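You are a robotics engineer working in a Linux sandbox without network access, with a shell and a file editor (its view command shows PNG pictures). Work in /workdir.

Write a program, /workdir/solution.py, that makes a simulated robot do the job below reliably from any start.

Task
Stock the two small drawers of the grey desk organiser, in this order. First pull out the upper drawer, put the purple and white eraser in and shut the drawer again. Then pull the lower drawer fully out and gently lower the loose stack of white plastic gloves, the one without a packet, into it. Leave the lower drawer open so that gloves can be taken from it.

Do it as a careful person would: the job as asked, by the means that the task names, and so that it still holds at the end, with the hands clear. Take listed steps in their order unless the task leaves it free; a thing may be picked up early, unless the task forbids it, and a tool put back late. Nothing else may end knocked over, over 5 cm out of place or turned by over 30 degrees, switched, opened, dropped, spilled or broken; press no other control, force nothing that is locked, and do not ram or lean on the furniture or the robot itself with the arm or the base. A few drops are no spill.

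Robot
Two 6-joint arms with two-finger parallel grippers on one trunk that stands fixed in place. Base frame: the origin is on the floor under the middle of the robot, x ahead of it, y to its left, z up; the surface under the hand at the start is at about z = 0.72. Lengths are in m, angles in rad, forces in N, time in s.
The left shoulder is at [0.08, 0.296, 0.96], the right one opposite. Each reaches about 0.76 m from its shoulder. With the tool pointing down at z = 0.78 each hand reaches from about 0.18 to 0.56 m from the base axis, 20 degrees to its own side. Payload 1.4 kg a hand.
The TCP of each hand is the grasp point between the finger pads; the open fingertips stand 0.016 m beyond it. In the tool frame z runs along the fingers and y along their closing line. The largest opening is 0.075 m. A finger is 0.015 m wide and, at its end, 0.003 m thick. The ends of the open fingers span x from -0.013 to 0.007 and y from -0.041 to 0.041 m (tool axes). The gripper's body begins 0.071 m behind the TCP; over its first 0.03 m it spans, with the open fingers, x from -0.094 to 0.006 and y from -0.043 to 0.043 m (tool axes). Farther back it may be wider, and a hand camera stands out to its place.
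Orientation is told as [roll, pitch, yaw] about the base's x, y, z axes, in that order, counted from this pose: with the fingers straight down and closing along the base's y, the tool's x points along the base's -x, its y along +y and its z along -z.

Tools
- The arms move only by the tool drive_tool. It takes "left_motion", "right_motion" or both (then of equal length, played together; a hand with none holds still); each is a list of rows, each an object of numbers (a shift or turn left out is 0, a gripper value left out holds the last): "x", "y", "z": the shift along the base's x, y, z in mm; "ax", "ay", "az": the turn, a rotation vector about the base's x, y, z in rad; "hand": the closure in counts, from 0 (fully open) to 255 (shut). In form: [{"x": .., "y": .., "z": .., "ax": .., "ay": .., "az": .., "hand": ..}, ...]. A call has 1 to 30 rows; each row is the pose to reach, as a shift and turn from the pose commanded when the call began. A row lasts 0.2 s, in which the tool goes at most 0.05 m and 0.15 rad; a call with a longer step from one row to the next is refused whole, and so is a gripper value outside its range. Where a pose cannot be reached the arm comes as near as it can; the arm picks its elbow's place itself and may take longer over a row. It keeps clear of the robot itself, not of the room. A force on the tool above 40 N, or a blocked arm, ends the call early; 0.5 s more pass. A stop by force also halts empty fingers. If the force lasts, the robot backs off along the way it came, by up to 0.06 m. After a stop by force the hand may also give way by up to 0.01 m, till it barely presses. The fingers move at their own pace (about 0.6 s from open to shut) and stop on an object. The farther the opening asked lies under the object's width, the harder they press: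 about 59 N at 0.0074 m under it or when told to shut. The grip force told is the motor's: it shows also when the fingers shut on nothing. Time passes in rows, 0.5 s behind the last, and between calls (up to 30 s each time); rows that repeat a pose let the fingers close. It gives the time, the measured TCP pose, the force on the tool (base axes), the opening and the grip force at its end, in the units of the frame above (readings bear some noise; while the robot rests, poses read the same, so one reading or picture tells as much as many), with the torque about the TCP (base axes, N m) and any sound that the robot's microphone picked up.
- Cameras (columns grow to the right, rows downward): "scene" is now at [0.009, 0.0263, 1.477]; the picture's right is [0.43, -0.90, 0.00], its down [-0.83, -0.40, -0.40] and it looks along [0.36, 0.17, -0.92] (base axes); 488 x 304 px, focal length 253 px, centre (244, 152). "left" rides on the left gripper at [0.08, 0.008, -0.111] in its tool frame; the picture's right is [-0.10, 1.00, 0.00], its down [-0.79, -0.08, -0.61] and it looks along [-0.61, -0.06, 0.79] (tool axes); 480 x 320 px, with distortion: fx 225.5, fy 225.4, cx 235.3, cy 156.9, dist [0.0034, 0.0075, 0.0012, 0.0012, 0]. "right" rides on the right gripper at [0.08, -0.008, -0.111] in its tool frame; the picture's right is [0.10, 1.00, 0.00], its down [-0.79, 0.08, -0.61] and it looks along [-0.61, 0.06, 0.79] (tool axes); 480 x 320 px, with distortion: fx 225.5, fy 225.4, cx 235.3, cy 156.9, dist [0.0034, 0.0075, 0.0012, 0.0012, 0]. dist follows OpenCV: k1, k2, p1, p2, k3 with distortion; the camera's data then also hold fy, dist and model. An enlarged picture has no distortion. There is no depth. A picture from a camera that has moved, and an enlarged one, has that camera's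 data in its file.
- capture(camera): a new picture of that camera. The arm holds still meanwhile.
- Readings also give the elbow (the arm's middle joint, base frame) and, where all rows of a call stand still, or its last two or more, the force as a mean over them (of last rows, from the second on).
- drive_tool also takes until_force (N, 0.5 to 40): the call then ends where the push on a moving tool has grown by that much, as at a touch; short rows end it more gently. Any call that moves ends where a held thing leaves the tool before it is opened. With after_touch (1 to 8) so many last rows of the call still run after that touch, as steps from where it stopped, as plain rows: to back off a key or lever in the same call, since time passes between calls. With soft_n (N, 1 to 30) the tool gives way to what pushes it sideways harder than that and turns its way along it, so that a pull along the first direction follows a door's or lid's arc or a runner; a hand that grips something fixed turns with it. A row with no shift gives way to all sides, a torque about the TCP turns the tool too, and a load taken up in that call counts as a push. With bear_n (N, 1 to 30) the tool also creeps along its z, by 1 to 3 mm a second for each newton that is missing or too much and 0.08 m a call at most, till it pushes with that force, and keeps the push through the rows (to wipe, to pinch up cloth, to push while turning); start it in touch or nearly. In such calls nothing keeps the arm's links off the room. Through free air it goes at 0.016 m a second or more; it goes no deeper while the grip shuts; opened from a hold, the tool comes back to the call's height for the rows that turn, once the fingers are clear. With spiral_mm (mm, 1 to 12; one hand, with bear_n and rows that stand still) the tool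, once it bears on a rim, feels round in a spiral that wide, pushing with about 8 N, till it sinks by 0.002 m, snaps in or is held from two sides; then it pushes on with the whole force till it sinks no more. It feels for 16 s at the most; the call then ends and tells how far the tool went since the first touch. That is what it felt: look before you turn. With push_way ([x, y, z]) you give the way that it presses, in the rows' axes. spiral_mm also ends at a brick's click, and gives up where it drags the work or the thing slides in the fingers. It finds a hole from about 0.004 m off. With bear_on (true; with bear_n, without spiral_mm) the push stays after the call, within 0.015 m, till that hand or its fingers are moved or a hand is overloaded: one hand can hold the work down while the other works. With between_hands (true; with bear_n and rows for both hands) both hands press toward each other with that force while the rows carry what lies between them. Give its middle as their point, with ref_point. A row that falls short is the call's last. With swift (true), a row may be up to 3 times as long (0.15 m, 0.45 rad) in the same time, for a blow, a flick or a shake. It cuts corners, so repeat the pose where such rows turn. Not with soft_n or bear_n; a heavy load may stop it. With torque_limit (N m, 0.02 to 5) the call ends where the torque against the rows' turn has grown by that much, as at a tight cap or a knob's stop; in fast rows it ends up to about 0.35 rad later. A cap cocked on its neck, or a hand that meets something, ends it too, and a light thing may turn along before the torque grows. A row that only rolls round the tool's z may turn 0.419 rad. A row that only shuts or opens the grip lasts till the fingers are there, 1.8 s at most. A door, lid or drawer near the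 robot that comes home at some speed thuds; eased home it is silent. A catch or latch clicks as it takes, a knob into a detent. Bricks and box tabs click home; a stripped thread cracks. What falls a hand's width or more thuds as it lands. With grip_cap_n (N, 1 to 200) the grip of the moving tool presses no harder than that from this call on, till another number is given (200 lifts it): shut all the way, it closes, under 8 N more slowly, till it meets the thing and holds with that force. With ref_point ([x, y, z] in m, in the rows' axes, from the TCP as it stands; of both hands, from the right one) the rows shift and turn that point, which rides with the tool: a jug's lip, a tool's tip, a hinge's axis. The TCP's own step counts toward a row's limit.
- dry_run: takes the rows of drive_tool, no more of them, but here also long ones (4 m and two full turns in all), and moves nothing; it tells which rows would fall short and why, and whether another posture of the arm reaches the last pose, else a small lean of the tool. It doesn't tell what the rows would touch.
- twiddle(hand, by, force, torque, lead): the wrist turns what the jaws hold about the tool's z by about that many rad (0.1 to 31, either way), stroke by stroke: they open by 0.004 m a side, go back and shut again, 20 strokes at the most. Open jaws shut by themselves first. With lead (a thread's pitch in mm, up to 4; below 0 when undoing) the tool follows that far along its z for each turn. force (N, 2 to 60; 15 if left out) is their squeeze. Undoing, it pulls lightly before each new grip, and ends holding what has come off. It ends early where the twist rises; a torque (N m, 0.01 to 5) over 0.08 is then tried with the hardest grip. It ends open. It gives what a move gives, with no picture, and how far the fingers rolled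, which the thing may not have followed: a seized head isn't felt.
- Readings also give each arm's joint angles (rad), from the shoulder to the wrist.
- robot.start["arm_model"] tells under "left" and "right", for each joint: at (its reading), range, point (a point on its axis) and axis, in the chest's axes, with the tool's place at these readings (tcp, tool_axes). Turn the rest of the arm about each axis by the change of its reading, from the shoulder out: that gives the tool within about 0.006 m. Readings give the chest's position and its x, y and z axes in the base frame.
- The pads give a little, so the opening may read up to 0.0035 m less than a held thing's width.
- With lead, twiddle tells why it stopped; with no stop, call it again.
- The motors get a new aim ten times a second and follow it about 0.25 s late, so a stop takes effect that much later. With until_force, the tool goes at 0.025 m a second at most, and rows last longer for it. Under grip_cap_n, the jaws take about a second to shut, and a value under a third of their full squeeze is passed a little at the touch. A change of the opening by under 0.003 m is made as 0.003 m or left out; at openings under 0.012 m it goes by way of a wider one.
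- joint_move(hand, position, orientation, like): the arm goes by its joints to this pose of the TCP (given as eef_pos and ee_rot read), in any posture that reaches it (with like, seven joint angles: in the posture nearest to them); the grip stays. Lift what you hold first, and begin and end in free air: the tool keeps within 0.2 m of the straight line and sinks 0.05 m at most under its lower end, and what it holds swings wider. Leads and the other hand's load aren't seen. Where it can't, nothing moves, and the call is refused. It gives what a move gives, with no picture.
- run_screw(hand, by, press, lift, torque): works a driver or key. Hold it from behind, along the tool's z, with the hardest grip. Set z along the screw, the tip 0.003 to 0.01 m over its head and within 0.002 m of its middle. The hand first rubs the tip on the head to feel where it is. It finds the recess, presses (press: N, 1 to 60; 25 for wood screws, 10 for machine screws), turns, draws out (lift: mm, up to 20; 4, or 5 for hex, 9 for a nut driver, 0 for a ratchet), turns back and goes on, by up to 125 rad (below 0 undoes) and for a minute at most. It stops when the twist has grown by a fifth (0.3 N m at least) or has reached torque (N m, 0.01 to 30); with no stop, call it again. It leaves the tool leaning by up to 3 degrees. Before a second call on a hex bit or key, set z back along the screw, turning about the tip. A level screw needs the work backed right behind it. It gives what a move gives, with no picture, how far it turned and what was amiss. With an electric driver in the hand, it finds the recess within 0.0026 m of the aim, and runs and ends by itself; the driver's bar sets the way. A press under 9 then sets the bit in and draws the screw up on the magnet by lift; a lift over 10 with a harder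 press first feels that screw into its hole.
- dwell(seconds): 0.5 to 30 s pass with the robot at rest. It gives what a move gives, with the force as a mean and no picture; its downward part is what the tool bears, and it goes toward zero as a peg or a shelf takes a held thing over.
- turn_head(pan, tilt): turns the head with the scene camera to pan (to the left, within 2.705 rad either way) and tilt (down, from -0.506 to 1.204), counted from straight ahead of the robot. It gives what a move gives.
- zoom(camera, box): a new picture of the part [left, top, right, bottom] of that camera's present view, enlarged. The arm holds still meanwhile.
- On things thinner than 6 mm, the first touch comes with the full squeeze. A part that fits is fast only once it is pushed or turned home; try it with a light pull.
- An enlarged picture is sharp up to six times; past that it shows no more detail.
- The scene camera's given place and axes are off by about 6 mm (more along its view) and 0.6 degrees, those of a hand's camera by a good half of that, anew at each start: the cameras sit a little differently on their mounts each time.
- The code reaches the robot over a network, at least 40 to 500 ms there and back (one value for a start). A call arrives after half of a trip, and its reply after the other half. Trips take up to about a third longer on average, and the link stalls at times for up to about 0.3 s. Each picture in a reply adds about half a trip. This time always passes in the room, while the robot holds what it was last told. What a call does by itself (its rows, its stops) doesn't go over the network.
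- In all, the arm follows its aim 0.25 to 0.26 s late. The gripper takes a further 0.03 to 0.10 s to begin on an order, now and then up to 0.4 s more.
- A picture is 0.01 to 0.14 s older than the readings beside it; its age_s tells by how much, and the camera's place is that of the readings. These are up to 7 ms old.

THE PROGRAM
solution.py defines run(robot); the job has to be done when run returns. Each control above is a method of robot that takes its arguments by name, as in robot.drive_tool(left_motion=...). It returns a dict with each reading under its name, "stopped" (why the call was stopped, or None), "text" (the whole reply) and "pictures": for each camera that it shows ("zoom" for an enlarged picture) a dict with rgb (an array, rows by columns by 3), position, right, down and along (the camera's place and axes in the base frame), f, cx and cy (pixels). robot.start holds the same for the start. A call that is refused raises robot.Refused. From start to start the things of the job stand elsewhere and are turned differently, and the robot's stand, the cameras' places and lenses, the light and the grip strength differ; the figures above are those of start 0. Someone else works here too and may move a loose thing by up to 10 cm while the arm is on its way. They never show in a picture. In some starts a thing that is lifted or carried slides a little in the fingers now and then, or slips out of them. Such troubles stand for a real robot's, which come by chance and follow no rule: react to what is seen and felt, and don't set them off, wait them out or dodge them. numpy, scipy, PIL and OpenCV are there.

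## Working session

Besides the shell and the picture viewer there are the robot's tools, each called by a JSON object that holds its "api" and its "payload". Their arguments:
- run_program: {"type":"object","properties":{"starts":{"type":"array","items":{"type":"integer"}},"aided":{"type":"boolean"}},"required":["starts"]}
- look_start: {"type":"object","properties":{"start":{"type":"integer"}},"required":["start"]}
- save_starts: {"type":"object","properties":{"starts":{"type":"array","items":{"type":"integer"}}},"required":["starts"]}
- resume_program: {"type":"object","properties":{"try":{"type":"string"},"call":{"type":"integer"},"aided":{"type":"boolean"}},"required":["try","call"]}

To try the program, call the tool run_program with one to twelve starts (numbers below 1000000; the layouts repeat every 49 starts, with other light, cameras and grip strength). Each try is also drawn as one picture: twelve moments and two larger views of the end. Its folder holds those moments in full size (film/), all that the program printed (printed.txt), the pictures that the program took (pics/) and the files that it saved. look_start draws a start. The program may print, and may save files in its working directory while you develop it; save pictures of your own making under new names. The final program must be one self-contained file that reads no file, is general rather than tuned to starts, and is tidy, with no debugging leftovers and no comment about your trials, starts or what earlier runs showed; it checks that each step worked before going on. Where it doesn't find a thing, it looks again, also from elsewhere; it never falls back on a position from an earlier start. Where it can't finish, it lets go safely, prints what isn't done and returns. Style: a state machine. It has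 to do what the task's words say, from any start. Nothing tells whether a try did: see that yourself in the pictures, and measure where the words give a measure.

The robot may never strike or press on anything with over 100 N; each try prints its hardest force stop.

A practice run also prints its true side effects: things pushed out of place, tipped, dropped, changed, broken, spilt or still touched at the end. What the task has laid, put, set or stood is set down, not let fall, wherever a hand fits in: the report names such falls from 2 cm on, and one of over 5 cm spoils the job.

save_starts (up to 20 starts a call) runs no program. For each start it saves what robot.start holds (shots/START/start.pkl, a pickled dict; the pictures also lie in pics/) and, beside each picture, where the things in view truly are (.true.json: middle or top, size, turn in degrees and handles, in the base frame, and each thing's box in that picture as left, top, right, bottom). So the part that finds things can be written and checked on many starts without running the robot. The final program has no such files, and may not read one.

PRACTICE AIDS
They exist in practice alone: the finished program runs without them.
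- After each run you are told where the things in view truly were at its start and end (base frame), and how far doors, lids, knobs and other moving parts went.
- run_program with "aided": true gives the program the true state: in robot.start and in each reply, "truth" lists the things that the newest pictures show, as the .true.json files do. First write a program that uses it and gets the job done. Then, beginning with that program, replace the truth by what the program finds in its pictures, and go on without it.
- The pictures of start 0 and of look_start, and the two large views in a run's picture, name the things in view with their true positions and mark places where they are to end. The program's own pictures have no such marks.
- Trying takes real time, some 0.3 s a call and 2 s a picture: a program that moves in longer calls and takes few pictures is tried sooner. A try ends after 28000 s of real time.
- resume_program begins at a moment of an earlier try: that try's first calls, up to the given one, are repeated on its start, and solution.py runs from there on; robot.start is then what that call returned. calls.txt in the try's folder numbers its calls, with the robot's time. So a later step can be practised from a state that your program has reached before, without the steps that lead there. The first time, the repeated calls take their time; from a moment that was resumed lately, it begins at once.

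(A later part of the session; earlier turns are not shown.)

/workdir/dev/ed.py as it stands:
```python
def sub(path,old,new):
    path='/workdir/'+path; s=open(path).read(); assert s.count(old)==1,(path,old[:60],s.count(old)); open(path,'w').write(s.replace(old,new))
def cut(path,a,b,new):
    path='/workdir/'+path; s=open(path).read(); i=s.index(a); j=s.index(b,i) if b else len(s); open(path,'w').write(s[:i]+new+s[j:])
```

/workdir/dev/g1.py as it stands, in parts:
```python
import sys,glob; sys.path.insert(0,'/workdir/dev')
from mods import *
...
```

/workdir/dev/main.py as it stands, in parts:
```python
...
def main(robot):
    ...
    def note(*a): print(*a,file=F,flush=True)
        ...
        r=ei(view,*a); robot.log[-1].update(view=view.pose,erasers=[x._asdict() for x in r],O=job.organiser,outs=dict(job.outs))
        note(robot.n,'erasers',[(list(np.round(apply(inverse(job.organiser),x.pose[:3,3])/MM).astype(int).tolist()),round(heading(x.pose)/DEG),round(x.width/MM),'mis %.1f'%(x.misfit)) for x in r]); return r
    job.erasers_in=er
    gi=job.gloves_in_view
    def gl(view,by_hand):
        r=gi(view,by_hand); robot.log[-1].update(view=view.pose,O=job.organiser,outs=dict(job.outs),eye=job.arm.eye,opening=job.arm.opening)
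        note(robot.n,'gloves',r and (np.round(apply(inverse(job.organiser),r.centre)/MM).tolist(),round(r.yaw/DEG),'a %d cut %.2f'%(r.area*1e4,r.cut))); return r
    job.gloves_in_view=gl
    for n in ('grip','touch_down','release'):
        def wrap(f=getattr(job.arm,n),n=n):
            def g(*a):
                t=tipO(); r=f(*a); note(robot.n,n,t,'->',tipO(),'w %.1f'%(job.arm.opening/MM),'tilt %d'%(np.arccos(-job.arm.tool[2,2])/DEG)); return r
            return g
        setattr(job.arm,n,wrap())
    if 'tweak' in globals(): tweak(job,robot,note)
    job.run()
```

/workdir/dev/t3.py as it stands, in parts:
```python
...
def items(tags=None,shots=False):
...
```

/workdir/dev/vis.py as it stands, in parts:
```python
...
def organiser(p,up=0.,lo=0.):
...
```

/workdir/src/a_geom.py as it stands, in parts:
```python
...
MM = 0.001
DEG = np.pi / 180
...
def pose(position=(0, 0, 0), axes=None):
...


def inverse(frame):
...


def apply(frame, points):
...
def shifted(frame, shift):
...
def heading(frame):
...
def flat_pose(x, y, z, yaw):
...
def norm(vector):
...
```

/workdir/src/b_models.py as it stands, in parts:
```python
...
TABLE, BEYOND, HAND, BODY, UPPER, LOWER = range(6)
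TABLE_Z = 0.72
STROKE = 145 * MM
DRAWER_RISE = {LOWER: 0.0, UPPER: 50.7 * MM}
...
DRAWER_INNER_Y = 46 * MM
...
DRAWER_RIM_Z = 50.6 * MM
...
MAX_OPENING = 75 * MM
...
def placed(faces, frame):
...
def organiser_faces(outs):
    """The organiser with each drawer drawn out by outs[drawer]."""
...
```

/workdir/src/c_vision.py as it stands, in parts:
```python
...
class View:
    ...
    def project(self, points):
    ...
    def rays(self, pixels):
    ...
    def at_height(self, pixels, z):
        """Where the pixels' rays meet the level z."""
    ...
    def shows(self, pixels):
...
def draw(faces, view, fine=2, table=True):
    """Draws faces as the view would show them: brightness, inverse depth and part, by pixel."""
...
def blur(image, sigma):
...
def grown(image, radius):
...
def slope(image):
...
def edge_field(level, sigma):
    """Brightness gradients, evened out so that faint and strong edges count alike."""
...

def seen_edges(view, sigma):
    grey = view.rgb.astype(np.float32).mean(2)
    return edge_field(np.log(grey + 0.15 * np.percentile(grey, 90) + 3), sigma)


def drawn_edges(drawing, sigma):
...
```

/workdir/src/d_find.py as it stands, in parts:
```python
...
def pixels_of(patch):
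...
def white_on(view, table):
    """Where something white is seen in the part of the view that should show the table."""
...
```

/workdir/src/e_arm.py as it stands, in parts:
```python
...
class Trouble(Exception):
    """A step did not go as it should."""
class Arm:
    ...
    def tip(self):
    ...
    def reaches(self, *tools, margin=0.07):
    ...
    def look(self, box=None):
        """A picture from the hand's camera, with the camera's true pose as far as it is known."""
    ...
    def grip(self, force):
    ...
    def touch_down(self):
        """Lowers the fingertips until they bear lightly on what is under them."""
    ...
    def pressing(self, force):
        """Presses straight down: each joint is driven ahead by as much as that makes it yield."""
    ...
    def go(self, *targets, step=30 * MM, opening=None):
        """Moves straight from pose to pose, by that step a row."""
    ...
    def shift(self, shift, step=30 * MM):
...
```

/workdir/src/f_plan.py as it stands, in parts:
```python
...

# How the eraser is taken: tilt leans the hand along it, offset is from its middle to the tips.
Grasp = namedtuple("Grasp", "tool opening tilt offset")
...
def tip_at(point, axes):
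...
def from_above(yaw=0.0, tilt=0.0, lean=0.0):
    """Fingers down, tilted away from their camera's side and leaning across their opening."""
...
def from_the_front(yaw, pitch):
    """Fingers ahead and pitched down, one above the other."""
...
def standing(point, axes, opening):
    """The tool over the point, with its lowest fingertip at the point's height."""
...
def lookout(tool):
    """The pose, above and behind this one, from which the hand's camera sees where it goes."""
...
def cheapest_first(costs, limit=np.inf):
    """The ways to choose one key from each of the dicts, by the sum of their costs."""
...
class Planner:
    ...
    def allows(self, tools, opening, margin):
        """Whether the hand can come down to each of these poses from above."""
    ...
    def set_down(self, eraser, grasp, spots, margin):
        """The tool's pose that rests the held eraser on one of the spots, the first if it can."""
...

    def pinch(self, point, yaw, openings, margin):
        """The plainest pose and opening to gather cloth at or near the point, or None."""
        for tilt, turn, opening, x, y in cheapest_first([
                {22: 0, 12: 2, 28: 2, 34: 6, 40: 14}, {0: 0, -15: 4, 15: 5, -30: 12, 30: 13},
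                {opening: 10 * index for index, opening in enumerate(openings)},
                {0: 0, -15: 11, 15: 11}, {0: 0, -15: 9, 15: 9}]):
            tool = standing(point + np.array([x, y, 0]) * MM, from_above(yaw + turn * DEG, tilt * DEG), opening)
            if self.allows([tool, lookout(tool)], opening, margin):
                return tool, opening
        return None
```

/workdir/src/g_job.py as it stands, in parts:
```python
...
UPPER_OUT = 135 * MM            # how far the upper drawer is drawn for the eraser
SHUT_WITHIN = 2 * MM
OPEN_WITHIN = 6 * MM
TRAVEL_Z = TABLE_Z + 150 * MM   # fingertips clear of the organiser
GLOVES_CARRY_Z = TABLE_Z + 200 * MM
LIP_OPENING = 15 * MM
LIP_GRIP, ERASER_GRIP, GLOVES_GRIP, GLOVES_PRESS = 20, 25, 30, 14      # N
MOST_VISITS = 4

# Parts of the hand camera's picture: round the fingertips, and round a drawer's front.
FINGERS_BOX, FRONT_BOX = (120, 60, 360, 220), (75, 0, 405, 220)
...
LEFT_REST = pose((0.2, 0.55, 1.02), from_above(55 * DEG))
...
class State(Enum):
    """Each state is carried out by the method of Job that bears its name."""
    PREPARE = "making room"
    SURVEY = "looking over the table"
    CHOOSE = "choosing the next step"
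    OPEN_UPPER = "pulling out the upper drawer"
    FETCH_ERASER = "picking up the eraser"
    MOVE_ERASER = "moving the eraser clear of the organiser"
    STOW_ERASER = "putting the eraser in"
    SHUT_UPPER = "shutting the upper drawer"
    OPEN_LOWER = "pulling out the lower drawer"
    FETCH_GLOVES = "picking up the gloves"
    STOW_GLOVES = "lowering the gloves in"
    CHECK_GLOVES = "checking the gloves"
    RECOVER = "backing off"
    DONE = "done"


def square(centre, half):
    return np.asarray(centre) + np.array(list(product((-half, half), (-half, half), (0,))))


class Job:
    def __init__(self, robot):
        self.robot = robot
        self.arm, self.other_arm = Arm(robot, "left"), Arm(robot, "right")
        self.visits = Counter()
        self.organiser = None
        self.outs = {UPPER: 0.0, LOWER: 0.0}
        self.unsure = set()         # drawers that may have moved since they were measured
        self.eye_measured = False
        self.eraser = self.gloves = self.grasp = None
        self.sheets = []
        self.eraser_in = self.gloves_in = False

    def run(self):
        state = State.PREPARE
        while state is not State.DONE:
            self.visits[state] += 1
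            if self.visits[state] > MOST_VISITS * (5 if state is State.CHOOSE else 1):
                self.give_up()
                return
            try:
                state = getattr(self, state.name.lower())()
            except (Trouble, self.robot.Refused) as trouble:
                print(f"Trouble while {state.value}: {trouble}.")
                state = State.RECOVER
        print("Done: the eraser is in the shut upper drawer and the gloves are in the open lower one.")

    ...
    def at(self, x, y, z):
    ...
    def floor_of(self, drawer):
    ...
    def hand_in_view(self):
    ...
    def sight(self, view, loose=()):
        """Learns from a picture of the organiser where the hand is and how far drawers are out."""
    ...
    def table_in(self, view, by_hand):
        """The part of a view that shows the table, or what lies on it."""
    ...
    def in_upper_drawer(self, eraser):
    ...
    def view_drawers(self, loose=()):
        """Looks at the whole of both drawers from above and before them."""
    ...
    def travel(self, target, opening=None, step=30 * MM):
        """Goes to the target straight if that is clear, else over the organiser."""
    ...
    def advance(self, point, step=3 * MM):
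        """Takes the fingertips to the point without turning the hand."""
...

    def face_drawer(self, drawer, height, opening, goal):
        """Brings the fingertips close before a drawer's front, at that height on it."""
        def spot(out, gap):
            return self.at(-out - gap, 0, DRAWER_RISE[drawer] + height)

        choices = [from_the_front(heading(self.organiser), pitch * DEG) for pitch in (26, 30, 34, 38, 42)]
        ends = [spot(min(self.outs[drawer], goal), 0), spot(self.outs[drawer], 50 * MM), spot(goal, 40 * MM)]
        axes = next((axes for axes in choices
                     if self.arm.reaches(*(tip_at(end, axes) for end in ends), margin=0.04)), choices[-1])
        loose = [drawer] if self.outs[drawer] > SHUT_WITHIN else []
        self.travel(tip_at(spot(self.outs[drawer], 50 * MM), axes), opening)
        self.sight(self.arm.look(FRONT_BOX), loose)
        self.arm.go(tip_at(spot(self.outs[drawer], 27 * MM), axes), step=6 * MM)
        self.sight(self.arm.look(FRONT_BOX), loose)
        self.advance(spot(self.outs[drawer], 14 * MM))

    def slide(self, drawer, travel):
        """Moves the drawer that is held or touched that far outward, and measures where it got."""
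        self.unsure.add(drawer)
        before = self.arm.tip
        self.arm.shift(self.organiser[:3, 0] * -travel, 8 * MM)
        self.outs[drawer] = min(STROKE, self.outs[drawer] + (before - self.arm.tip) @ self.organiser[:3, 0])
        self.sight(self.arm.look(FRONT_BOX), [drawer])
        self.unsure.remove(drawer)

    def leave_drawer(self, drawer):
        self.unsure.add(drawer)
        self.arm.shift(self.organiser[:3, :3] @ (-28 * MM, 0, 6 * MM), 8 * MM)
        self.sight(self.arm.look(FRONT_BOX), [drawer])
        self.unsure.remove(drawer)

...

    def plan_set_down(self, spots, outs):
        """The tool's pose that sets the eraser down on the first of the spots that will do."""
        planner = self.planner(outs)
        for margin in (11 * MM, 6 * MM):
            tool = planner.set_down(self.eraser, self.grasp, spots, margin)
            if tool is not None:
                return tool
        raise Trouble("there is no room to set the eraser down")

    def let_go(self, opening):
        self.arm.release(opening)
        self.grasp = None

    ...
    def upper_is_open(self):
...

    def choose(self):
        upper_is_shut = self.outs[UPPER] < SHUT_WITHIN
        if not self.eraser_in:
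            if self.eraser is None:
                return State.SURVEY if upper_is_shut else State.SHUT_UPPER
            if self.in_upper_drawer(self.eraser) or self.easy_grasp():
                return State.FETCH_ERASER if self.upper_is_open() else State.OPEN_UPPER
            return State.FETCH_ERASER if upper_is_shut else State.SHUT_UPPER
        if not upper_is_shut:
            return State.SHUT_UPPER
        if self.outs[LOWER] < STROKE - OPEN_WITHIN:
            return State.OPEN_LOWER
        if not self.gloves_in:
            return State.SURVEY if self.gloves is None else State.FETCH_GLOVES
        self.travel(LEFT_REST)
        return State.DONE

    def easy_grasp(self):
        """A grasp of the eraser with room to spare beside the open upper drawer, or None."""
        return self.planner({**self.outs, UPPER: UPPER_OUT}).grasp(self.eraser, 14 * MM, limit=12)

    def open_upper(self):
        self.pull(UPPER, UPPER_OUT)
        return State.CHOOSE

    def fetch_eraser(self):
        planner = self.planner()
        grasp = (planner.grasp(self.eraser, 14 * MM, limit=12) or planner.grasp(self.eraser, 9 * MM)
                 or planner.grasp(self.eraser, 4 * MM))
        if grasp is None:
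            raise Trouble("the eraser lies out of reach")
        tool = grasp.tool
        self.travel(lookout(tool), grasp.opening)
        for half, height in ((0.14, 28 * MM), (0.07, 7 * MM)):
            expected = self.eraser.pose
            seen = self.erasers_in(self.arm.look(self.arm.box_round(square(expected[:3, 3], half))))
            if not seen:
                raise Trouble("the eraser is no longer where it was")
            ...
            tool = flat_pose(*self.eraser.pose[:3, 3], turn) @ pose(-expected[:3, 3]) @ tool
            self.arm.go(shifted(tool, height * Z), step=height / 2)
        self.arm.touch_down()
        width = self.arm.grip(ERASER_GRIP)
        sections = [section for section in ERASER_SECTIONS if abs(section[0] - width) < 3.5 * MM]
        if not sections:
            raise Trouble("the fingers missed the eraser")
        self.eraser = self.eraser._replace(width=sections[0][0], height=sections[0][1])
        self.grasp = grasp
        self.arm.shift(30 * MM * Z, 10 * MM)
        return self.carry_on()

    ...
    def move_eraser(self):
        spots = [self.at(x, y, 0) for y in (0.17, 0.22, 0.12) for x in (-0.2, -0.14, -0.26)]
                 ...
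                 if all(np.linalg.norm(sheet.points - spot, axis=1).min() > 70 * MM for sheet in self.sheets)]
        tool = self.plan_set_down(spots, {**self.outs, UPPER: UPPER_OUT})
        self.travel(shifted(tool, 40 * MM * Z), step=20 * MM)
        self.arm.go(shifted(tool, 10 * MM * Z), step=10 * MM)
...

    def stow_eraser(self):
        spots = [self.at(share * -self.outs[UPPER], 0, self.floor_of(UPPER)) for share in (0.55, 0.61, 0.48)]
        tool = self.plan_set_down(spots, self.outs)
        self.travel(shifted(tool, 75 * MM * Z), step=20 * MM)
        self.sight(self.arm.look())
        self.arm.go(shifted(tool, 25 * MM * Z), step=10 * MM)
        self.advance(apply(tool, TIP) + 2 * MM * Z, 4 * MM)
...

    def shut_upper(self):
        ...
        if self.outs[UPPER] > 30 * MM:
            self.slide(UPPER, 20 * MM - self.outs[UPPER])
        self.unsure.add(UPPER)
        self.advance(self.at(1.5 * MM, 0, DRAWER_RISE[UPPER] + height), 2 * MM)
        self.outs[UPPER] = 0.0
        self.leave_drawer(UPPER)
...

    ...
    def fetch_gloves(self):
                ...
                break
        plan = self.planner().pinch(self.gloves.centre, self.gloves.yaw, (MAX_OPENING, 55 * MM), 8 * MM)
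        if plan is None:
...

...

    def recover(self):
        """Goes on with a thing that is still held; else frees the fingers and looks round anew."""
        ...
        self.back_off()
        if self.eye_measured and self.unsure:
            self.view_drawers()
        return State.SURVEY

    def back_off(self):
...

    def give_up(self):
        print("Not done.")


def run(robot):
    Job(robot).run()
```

```bash
cd /workdir; cat > tmp/ed1.py <<'EOF'
import sys; sys.path.insert(0,'/workdir/dev')
from ed import *
G='src/g_job.py'
sub('src/c_vision.py','''def seen_edges(view, sigma):
    grey = view.rgb.astype(np.float32).mean(2)
    return edge_field(np.log(grey + 0.15 * np.percentile(grey, 90) + 3), sigma)
''','''def light_level(view):
    grey = view.rgb.astype(np.float32).mean(2)
    return np.log(grey + 0.15 * np.percentile(grey, 90) + 3)


def seen_edges(view, sigma):
    return edge_field(light_level(view), sigma)
''')
open('/workdir/src/d_find.py','a').write('''
def folds_on_lower_drawer(view, outs, hand):
    """The shares of the lower drawer's inside and of its front that show edges they don't have."""
    drawing = draw(organiser_faces(outs) + placed(hand, view.pose), view)
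    plain = (drawing.part == LOWER) & ~grown((drawn_edges(drawing, 1.2) ** 2).sum(2) > 0.1, 2)
    x, y, _ = (view.pose[:3, 3] + view.rays(pixels_of(plain)) / drawing.nearness[plain][:, None]).T
    folded = np.linalg.norm(slope(blur(light_level(view), 1.5)), axis=2)[plain] > 0.04
    inside = (MM - outs[LOWER] < x) & (x < -10 * MM) & (np.abs(y) < DRAWER_INNER_Y + MM)
    return [folded[part].sum() / max(part.sum(), 500) for part in (inside, x < -outs[LOWER])]

''')
cut('src/f_plan.py','    def pinch(self',None,'''    def pinch(self, point, yaw, openings, margin):
        """The plainest way to gather cloth at or near the point, or None."""
        outward = (point - self.arm.chain.points[0]) * (1, 1, 0)
        ways = flat_pose(*point, np.arctan2(outward[1], outward[0]))
        for tilt, turn, opening, x, y in cheapest_first([
                {22: 0, 12: 2, 28: 2, 34: 6, 40: 14}, {0: 0, -15: 4, 15: 5, -30: 12, 30: 13},
                {opening: 10 * index for index, opening in enumerate(openings)},
                {0: 0, -15: 11, 15: 11, -30: 24, -45: 40}, {0: 0, -15: 9, 15: 9, -35: 28, 35: 28}]):
            tool = standing(apply(ways, (x * MM, y * MM, 0)), from_above(yaw + turn * DEG, tilt * DEG), opening)
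            if self.allows([tool, lookout(tool)], opening, margin):
                return Grasp(tool, opening, tilt * DEG, np.hypot(x, y) * MM)
        return None

''')
sub('src/f_plan.py','# How the eraser is taken: tilt leans the hand along it, offset is from its middle to the tips.','# How a thing is taken: tilt leans the hand along it, offset is from its middle to the fingertips.')
sub(G,'''MOST_VISITS = 4
''','')
sub(G,'''GLOVES_CARRY_Z = TABLE_Z + 200 * MM
''','''GLOVES_HANG = 110 * MM          # how far the stack hangs down from its middle
STACK_THICKNESS = 7.5 * MM      # between the fingers, with all its layers
''')
sub(G,'''    STOW_GLOVES = "lowering the gloves in"
    CHECK_GLOVES = "checking the gloves"
    RECOVER = "backing off"
    DONE = "done"
''','''    STOW_GLOVES = "lowering the gloves in"
    CHECK_GLOVES = "checking the gloves"
    RETAKE_GLOVES = "taking the gloves off the drawer's rim"
    RECOVER = "backing off"
    DONE = "done"


# How often a state may be entered; each pull at a drawer shifts the light organiser a little.
MOST_VISITS = {**dict.fromkeys(State, 12), State.CHOOSE: 80, State.RECOVER: 30,
               State.OPEN_UPPER: 6, State.OPEN_LOWER: 5, State.RETAKE_GLOVES: 4}
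''')
sub(G,'MOST_VISITS * (5 if state is State.CHOOSE else 1)','MOST_VISITS[state]')
sub(G,'''        self.eraser_in = self.gloves_in = False
''','''        self.eraser_in = self.gloves_taken = self.gloves_in = False
''')
cut(G,'    def face_drawer','    def slide','''    def face_drawer(self, drawer, height, opening, goal):
        """Brings the fingertips close before a drawer's front, at that height on it."""
        def spot(out, gap):
            return self.at(-out - gap, 0, DRAWER_RISE[drawer] + height)

        flat, steep = (from_the_front(heading(self.organiser), pitch * DEG) for pitch in (26, 30))
        ends = [spot(min(self.outs[drawer], goal), 0), spot(self.outs[drawer], 50 * MM), spot(goal, 30 * MM)]
        axes = flat if self.arm.reaches(*(tip_at(end, flat) for end in ends), margin=0.04) else steep
        loose = [drawer] if self.outs[drawer] > SHUT_WITHIN else []
        self.travel(tip_at(spot(self.outs[drawer], 50 * MM), axes), opening)
        self.sight(self.arm.look(FRONT_BOX), loose)
        self.arm.go(tip_at(spot(self.outs[drawer], 27 * MM), axes), step=6 * MM)
        self.sight(self.arm.look(FRONT_BOX), loose)
        self.advance(spot(self.outs[drawer], 14 * MM))

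''')
sub(G,'''self.arm.shift(self.organiser[:3, :3] @ (-28 * MM, 0, 6 * MM), 8 * MM)''','''self.arm.shift(-30 * MM * self.arm.tool[:3, 2], 8 * MM)''')
cut(G,'    def plan_set_down','    def let_go','''    def plan_grasp(self):
        """The best grasp of the eraser as the drawers stand, or None."""
        planner = self.planner()
        return planner.grasp(self.eraser, 14 * MM, limit=12) or planner.grasp(self.eraser, 8 * MM)

    def plan_set_down(self, spots, outs):
        """The tool's pose that sets the eraser down on the first of the spots that will do, or None."""
        planner = self.planner(outs)
        tools = (planner.set_down(self.eraser, self.grasp, spots, margin) for margin in (11 * MM, 6 * MM))
        return next((tool for tool in tools if tool is not None), None)

''')
cut(G,'    def choose','    def open_upper','''    def choose(self):
        upper_is_shut = self.outs[UPPER] < SHUT_WITHIN
        if not self.eraser_in:
            return self.choose_for_eraser(upper_is_shut)
        if not upper_is_shut:
            return State.SHUT_UPPER
        if self.outs[LOWER] < STROKE - OPEN_WITHIN:
            return State.OPEN_LOWER
        if not self.gloves_in:
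            return State.SURVEY if self.gloves is None else State.FETCH_GLOVES
        self.travel(LEFT_REST)
        return State.DONE

    def choose_for_eraser(self, upper_is_shut):
        """The drawer is opened first, unless it would then hide the eraser or bar the way to it."""
        if self.eraser is None:
            return State.SURVEY if upper_is_shut else State.SHUT_UPPER
        if self.upper_is_open():
            if self.plan_grasp():
                return State.FETCH_ERASER
            self.eraser_in = self.in_upper_drawer(self.eraser)
            return State.SHUT_UPPER
        if self.in_upper_drawer(self.eraser) or self.planner({**self.outs, UPPER: STROKE}).grasp(
                self.eraser, 14 * MM, limit=16):
            return State.OPEN_UPPER
        return State.FETCH_ERASER if upper_is_shut else State.SHUT_UPPER

''')
sub(G,'''        planner = self.planner()
        grasp = (planner.grasp(self.eraser, 14 * MM, limit=12) or planner.grasp(self.eraser, 9 * MM)
                 or planner.grasp(self.eraser, 4 * MM))
''','''        grasp = self.plan_grasp() or self.planner().grasp(self.eraser, 3 * MM)
''')
sub(G,'''        self.grasp = grasp
        self.arm.shift(30''','''        self.grasp = grasp._replace(tool=tool)
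        self.arm.shift(30''')
sub(G,'''        tool = self.plan_set_down(spots, {**self.outs, UPPER: UPPER_OUT})
''','''        tool = self.plan_set_down(spots, {**self.outs, UPPER: STROKE})
        if tool is None:
            raise Trouble("there is no room to set the eraser down")
''')
sub(G,'''        tool = self.plan_set_down(spots, self.outs)
''','''        tool = self.plan_set_down(spots, self.outs)
        if tool is None:
            return State.MOVE_ERASER
''')
sub(G,'''            self.slide(UPPER, 20 * MM - self.outs[UPPER])
        self.unsure.add(UPPER)
        self.advance(self.at(1.5 * MM, 0, DRAWER_RISE[UPPER] + height), 2 * MM)
''','''            self.slide(UPPER, 16 * MM - self.outs[UPPER])
        self.unsure.add(UPPER)
        self.advance(self.at(1.5 * MM, 0, DRAWER_RISE[UPPER] + height), 0.8 * MM)
''')
cut(G,'        plan = self.planner().pinch(','    def recover','''        grasp = self.planner().pinch(self.gloves.centre, self.gloves.yaw, (MAX_OPENING, 55 * MM), 8 * MM)
        if grasp is None:
            raise Trouble("the gloves lie out of reach")
        self.arm.go(lookout(grasp.tool), shifted(grasp.tool, 18 * MM * Z), step=15 * MM, opening=grasp.opening)
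        view = self.arm.look()
        table = self.table_in(view, by_hand=True)
        pixels = view.project(self.gloves.points)
        columns, rows = pixels[view.shows(pixels)].astype(int).T
        if white_on(view, table)[rows, columns].sum() < 0.7 * table[rows, columns].sum():
            raise Trouble("the gloves are no longer where they were")
        self.arm.touch_down()
        with self.arm.pressing(GLOVES_PRESS):
            self.arm.grip(GLOVES_GRIP)
        return self.hold_gloves(grasp)

    def retake_gloves(self):
        spot = self.at(-0.5 * self.outs[LOWER], 0, self.floor_of(LOWER))
        grasp = self.planner().pinch(spot, heading(self.organiser), (45 * MM, 35 * MM), 6 * MM)
        if grasp is None:
            raise Trouble("the hand doesn't fit into the drawer")
        self.travel(shifted(grasp.tool, 70 * MM * Z), grasp.opening)
        self.arm.go(shifted(grasp.tool, 8 * MM * Z), step=8 * MM)
        self.arm.grip(GLOVES_GRIP)
        return self.hold_gloves(grasp._replace(offset=50 * MM))

    def hold_gloves(self, grasp):
        """A stack that is held by its top layers alone unfolds, and hangs down farther."""
        if self.arm.opening < 2 * MM:
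            raise Trouble("the fingers missed the gloves")
        self.grasp = grasp._replace(offset=max(grasp.offset, 70 * MM * (self.arm.opening < STACK_THICKNESS)))
        self.gloves_taken = True
        return State.STOW_GLOVES

    def stow_gloves(self):
        carry_z = TABLE_Z + DRAWER_RIM_Z + GLOVES_HANG + self.grasp.offset + 40 * MM
        self.arm.shift((carry_z - self.arm.tip[2]) * Z, 15 * MM)
        if self.arm.opening < 1.5 * MM:
            raise Trouble("the gloves slipped from the fingers")
        spot = self.at(-0.45 * self.outs[LOWER], 0, self.floor_of(LOWER) + 15 * MM)
        ways = [[tip_at(point, from_above(heading(self.organiser), tilt * DEG))
                 for point in (np.r_[spot[:2], carry_z], spot)] for tilt in (22, 28, 34)]
        above, inside = next((way for way in ways if self.arm.reaches(*way)), ways[-1])
        self.arm.go(above, step=15 * MM)
        self.arm.go(inside, step=7 * MM)
        self.let_go(30 * MM)
        self.arm.shift(100 * MM * Z, 10 * MM)
        return State.CHECK_GLOVES

    def check_gloves(self):
        """The drawer has to show folds, and nothing white may show on its front or beside it."""
        view = self.view_drawers([LOWER])
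        inside, front = folds_on_lower_drawer(view.at(inverse(self.organiser) @ view.pose), self.outs,
                                              self.hand_in_view())
        x, y, _ = apply(inverse(self.organiser), view.at_height(
            pixels_of(white_on(view, self.table_in(view, by_hand=True))), TABLE_Z)).T
        beside = np.count_nonzero((-0.22 < x) & (x < -0.01) & (np.abs(y) < 0.12))
        self.gloves_in = inside > 0.08 and front < 0.03 and beside < 150
        if self.gloves_in:
            return State.CHOOSE
        return State.RETAKE_GLOVES if inside > 0.08 else State.SURVEY

''')
sub(G,'''        if self.eye_measured and self.unsure:
''','''        if self.gloves_taken:
            return State.CHECK_GLOVES
        if self.unsure:
''')
cut(G,'    def give_up','def run(robot)','''    def give_up(self):
        """Puts a held thing back where it was taken, draws the hand away and tells what is left."""
        with suppress(Trouble, self.robot.Refused):
            if self.grasp:
                self.travel(shifted(self.grasp.tool, 60 * MM * Z), step=15 * MM)
                self.arm.go(shifted(self.grasp.tool, 10 * MM * Z), step=8 * MM)
                self.arm.touch_down()
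            self.back_off()
            self.travel(LEFT_REST)
        steps = {"the eraser is not in the upper drawer": self.eraser_in,
                 "the upper drawer is not shut": self.outs[UPPER] < SHUT_WITHIN,
                 "the lower drawer is not fully out": self.outs[LOWER] > STROKE - OPEN_WITHIN,
                 "the gloves are not wholly in the lower drawer": self.gloves_in}
        left = [step for step, done in steps.items() if not done] or ["the hand is not drawn back"]
        print(f"Not done: {'; '.join(left)}.")


''')
sub('dev/main.py',"    for n in ('grip',","""    global folds_on_lower_drawer
    fo=folds_on_lower_drawer
    def folds_on_lower_drawer(*a):
        r=fo(*a); note(robot.n,'folds %.3f %.3f'%tuple(r)); return r
    for n in ('grip',""")
EOF
python3 tmp/ed1.py && dev/build.sh dev/rec.py dev/main.py && python3 dev/t5.py 2>&1 | tail -3; cat dev/t5.py | head -30
```

```text
1629 solution.py
29 tilt 0 off 0 lean -8  place (8, -73) pinch 22 0.2s
44 tilt 30 off 0 lean 0  place (22, -74) pinch 22 0.1s
45 tilt -12 off 0 lean 0  place (12, -80) pinch 22 0.3s
from mods import *
import json
class R: pass
def setup(s):
    r=R(); r.start=pickle.load(open(f'/workdir/shots/{s}/start.pkl','rb')); T={}
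    for c in ['scene','left','right']:
        for t in json.load(open(f'/workdir/shots/{s}/pics/000_{c}.true.json'))['things']: T.setdefault(t['name'],t)
    return Arm(r,'left'),pose(np.array(T['upper organiser drawer']['centre'])+[-0.087,0,-0.069]),T
def desc(g):
    if g is None: return 'NONE'
    return 'tilt %d off %d lean %d'%(round(g.tilt/DEG),round(g.offset/MM),round(np.arcsin(g.tool[2,1])/DEG))
if __name__=='__main__':
  for s in range(49):
    a,O,T=setup(s); e=T.get('eraser')
    if not e: continue
    E=Eraser(flat_pose(*e['centre'][:2],0.72,e['yaw']*DEG),.0215,.012,0); t0=time.time()
    P=Planner(a,O,{UPPER:.135,LOWER:0}); g=P.grasp(E,0.014,16); P0=Planner(a,O,{UPPER:0,LOWER:0}); g0=g or P0.grasp(E,0.009) or P0.grasp(E,.004)
    t=g and P.set_down(E,g,[apply(O,(-x*MM,0,DRAWER_RISE[UPPER]+DRAWER_FLOOR_Z)) for x in (74,82,65)],0.011)
    G=np.array(T['loose stack of plastic gloves']['centre']); p=Planner(a,O,{UPPER:0,LOWER:.145}).pinch(G,0.07,[0.075],0.01)
    if not g or t is None or not p or abs(np.arccos(-t[2,2])-g.tilt)>.01: print(s,desc(g),'' if g else desc(g0),'place',None if t is None else (round(np.arccos(-t[2,2])/DEG),round(apply(inverse(O)@t,TIP)[0]/MM)),'pinch',p and round(np.arccos(-p[0][2,2])/DEG),'%.1fs'%(time.time()-t0))
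```

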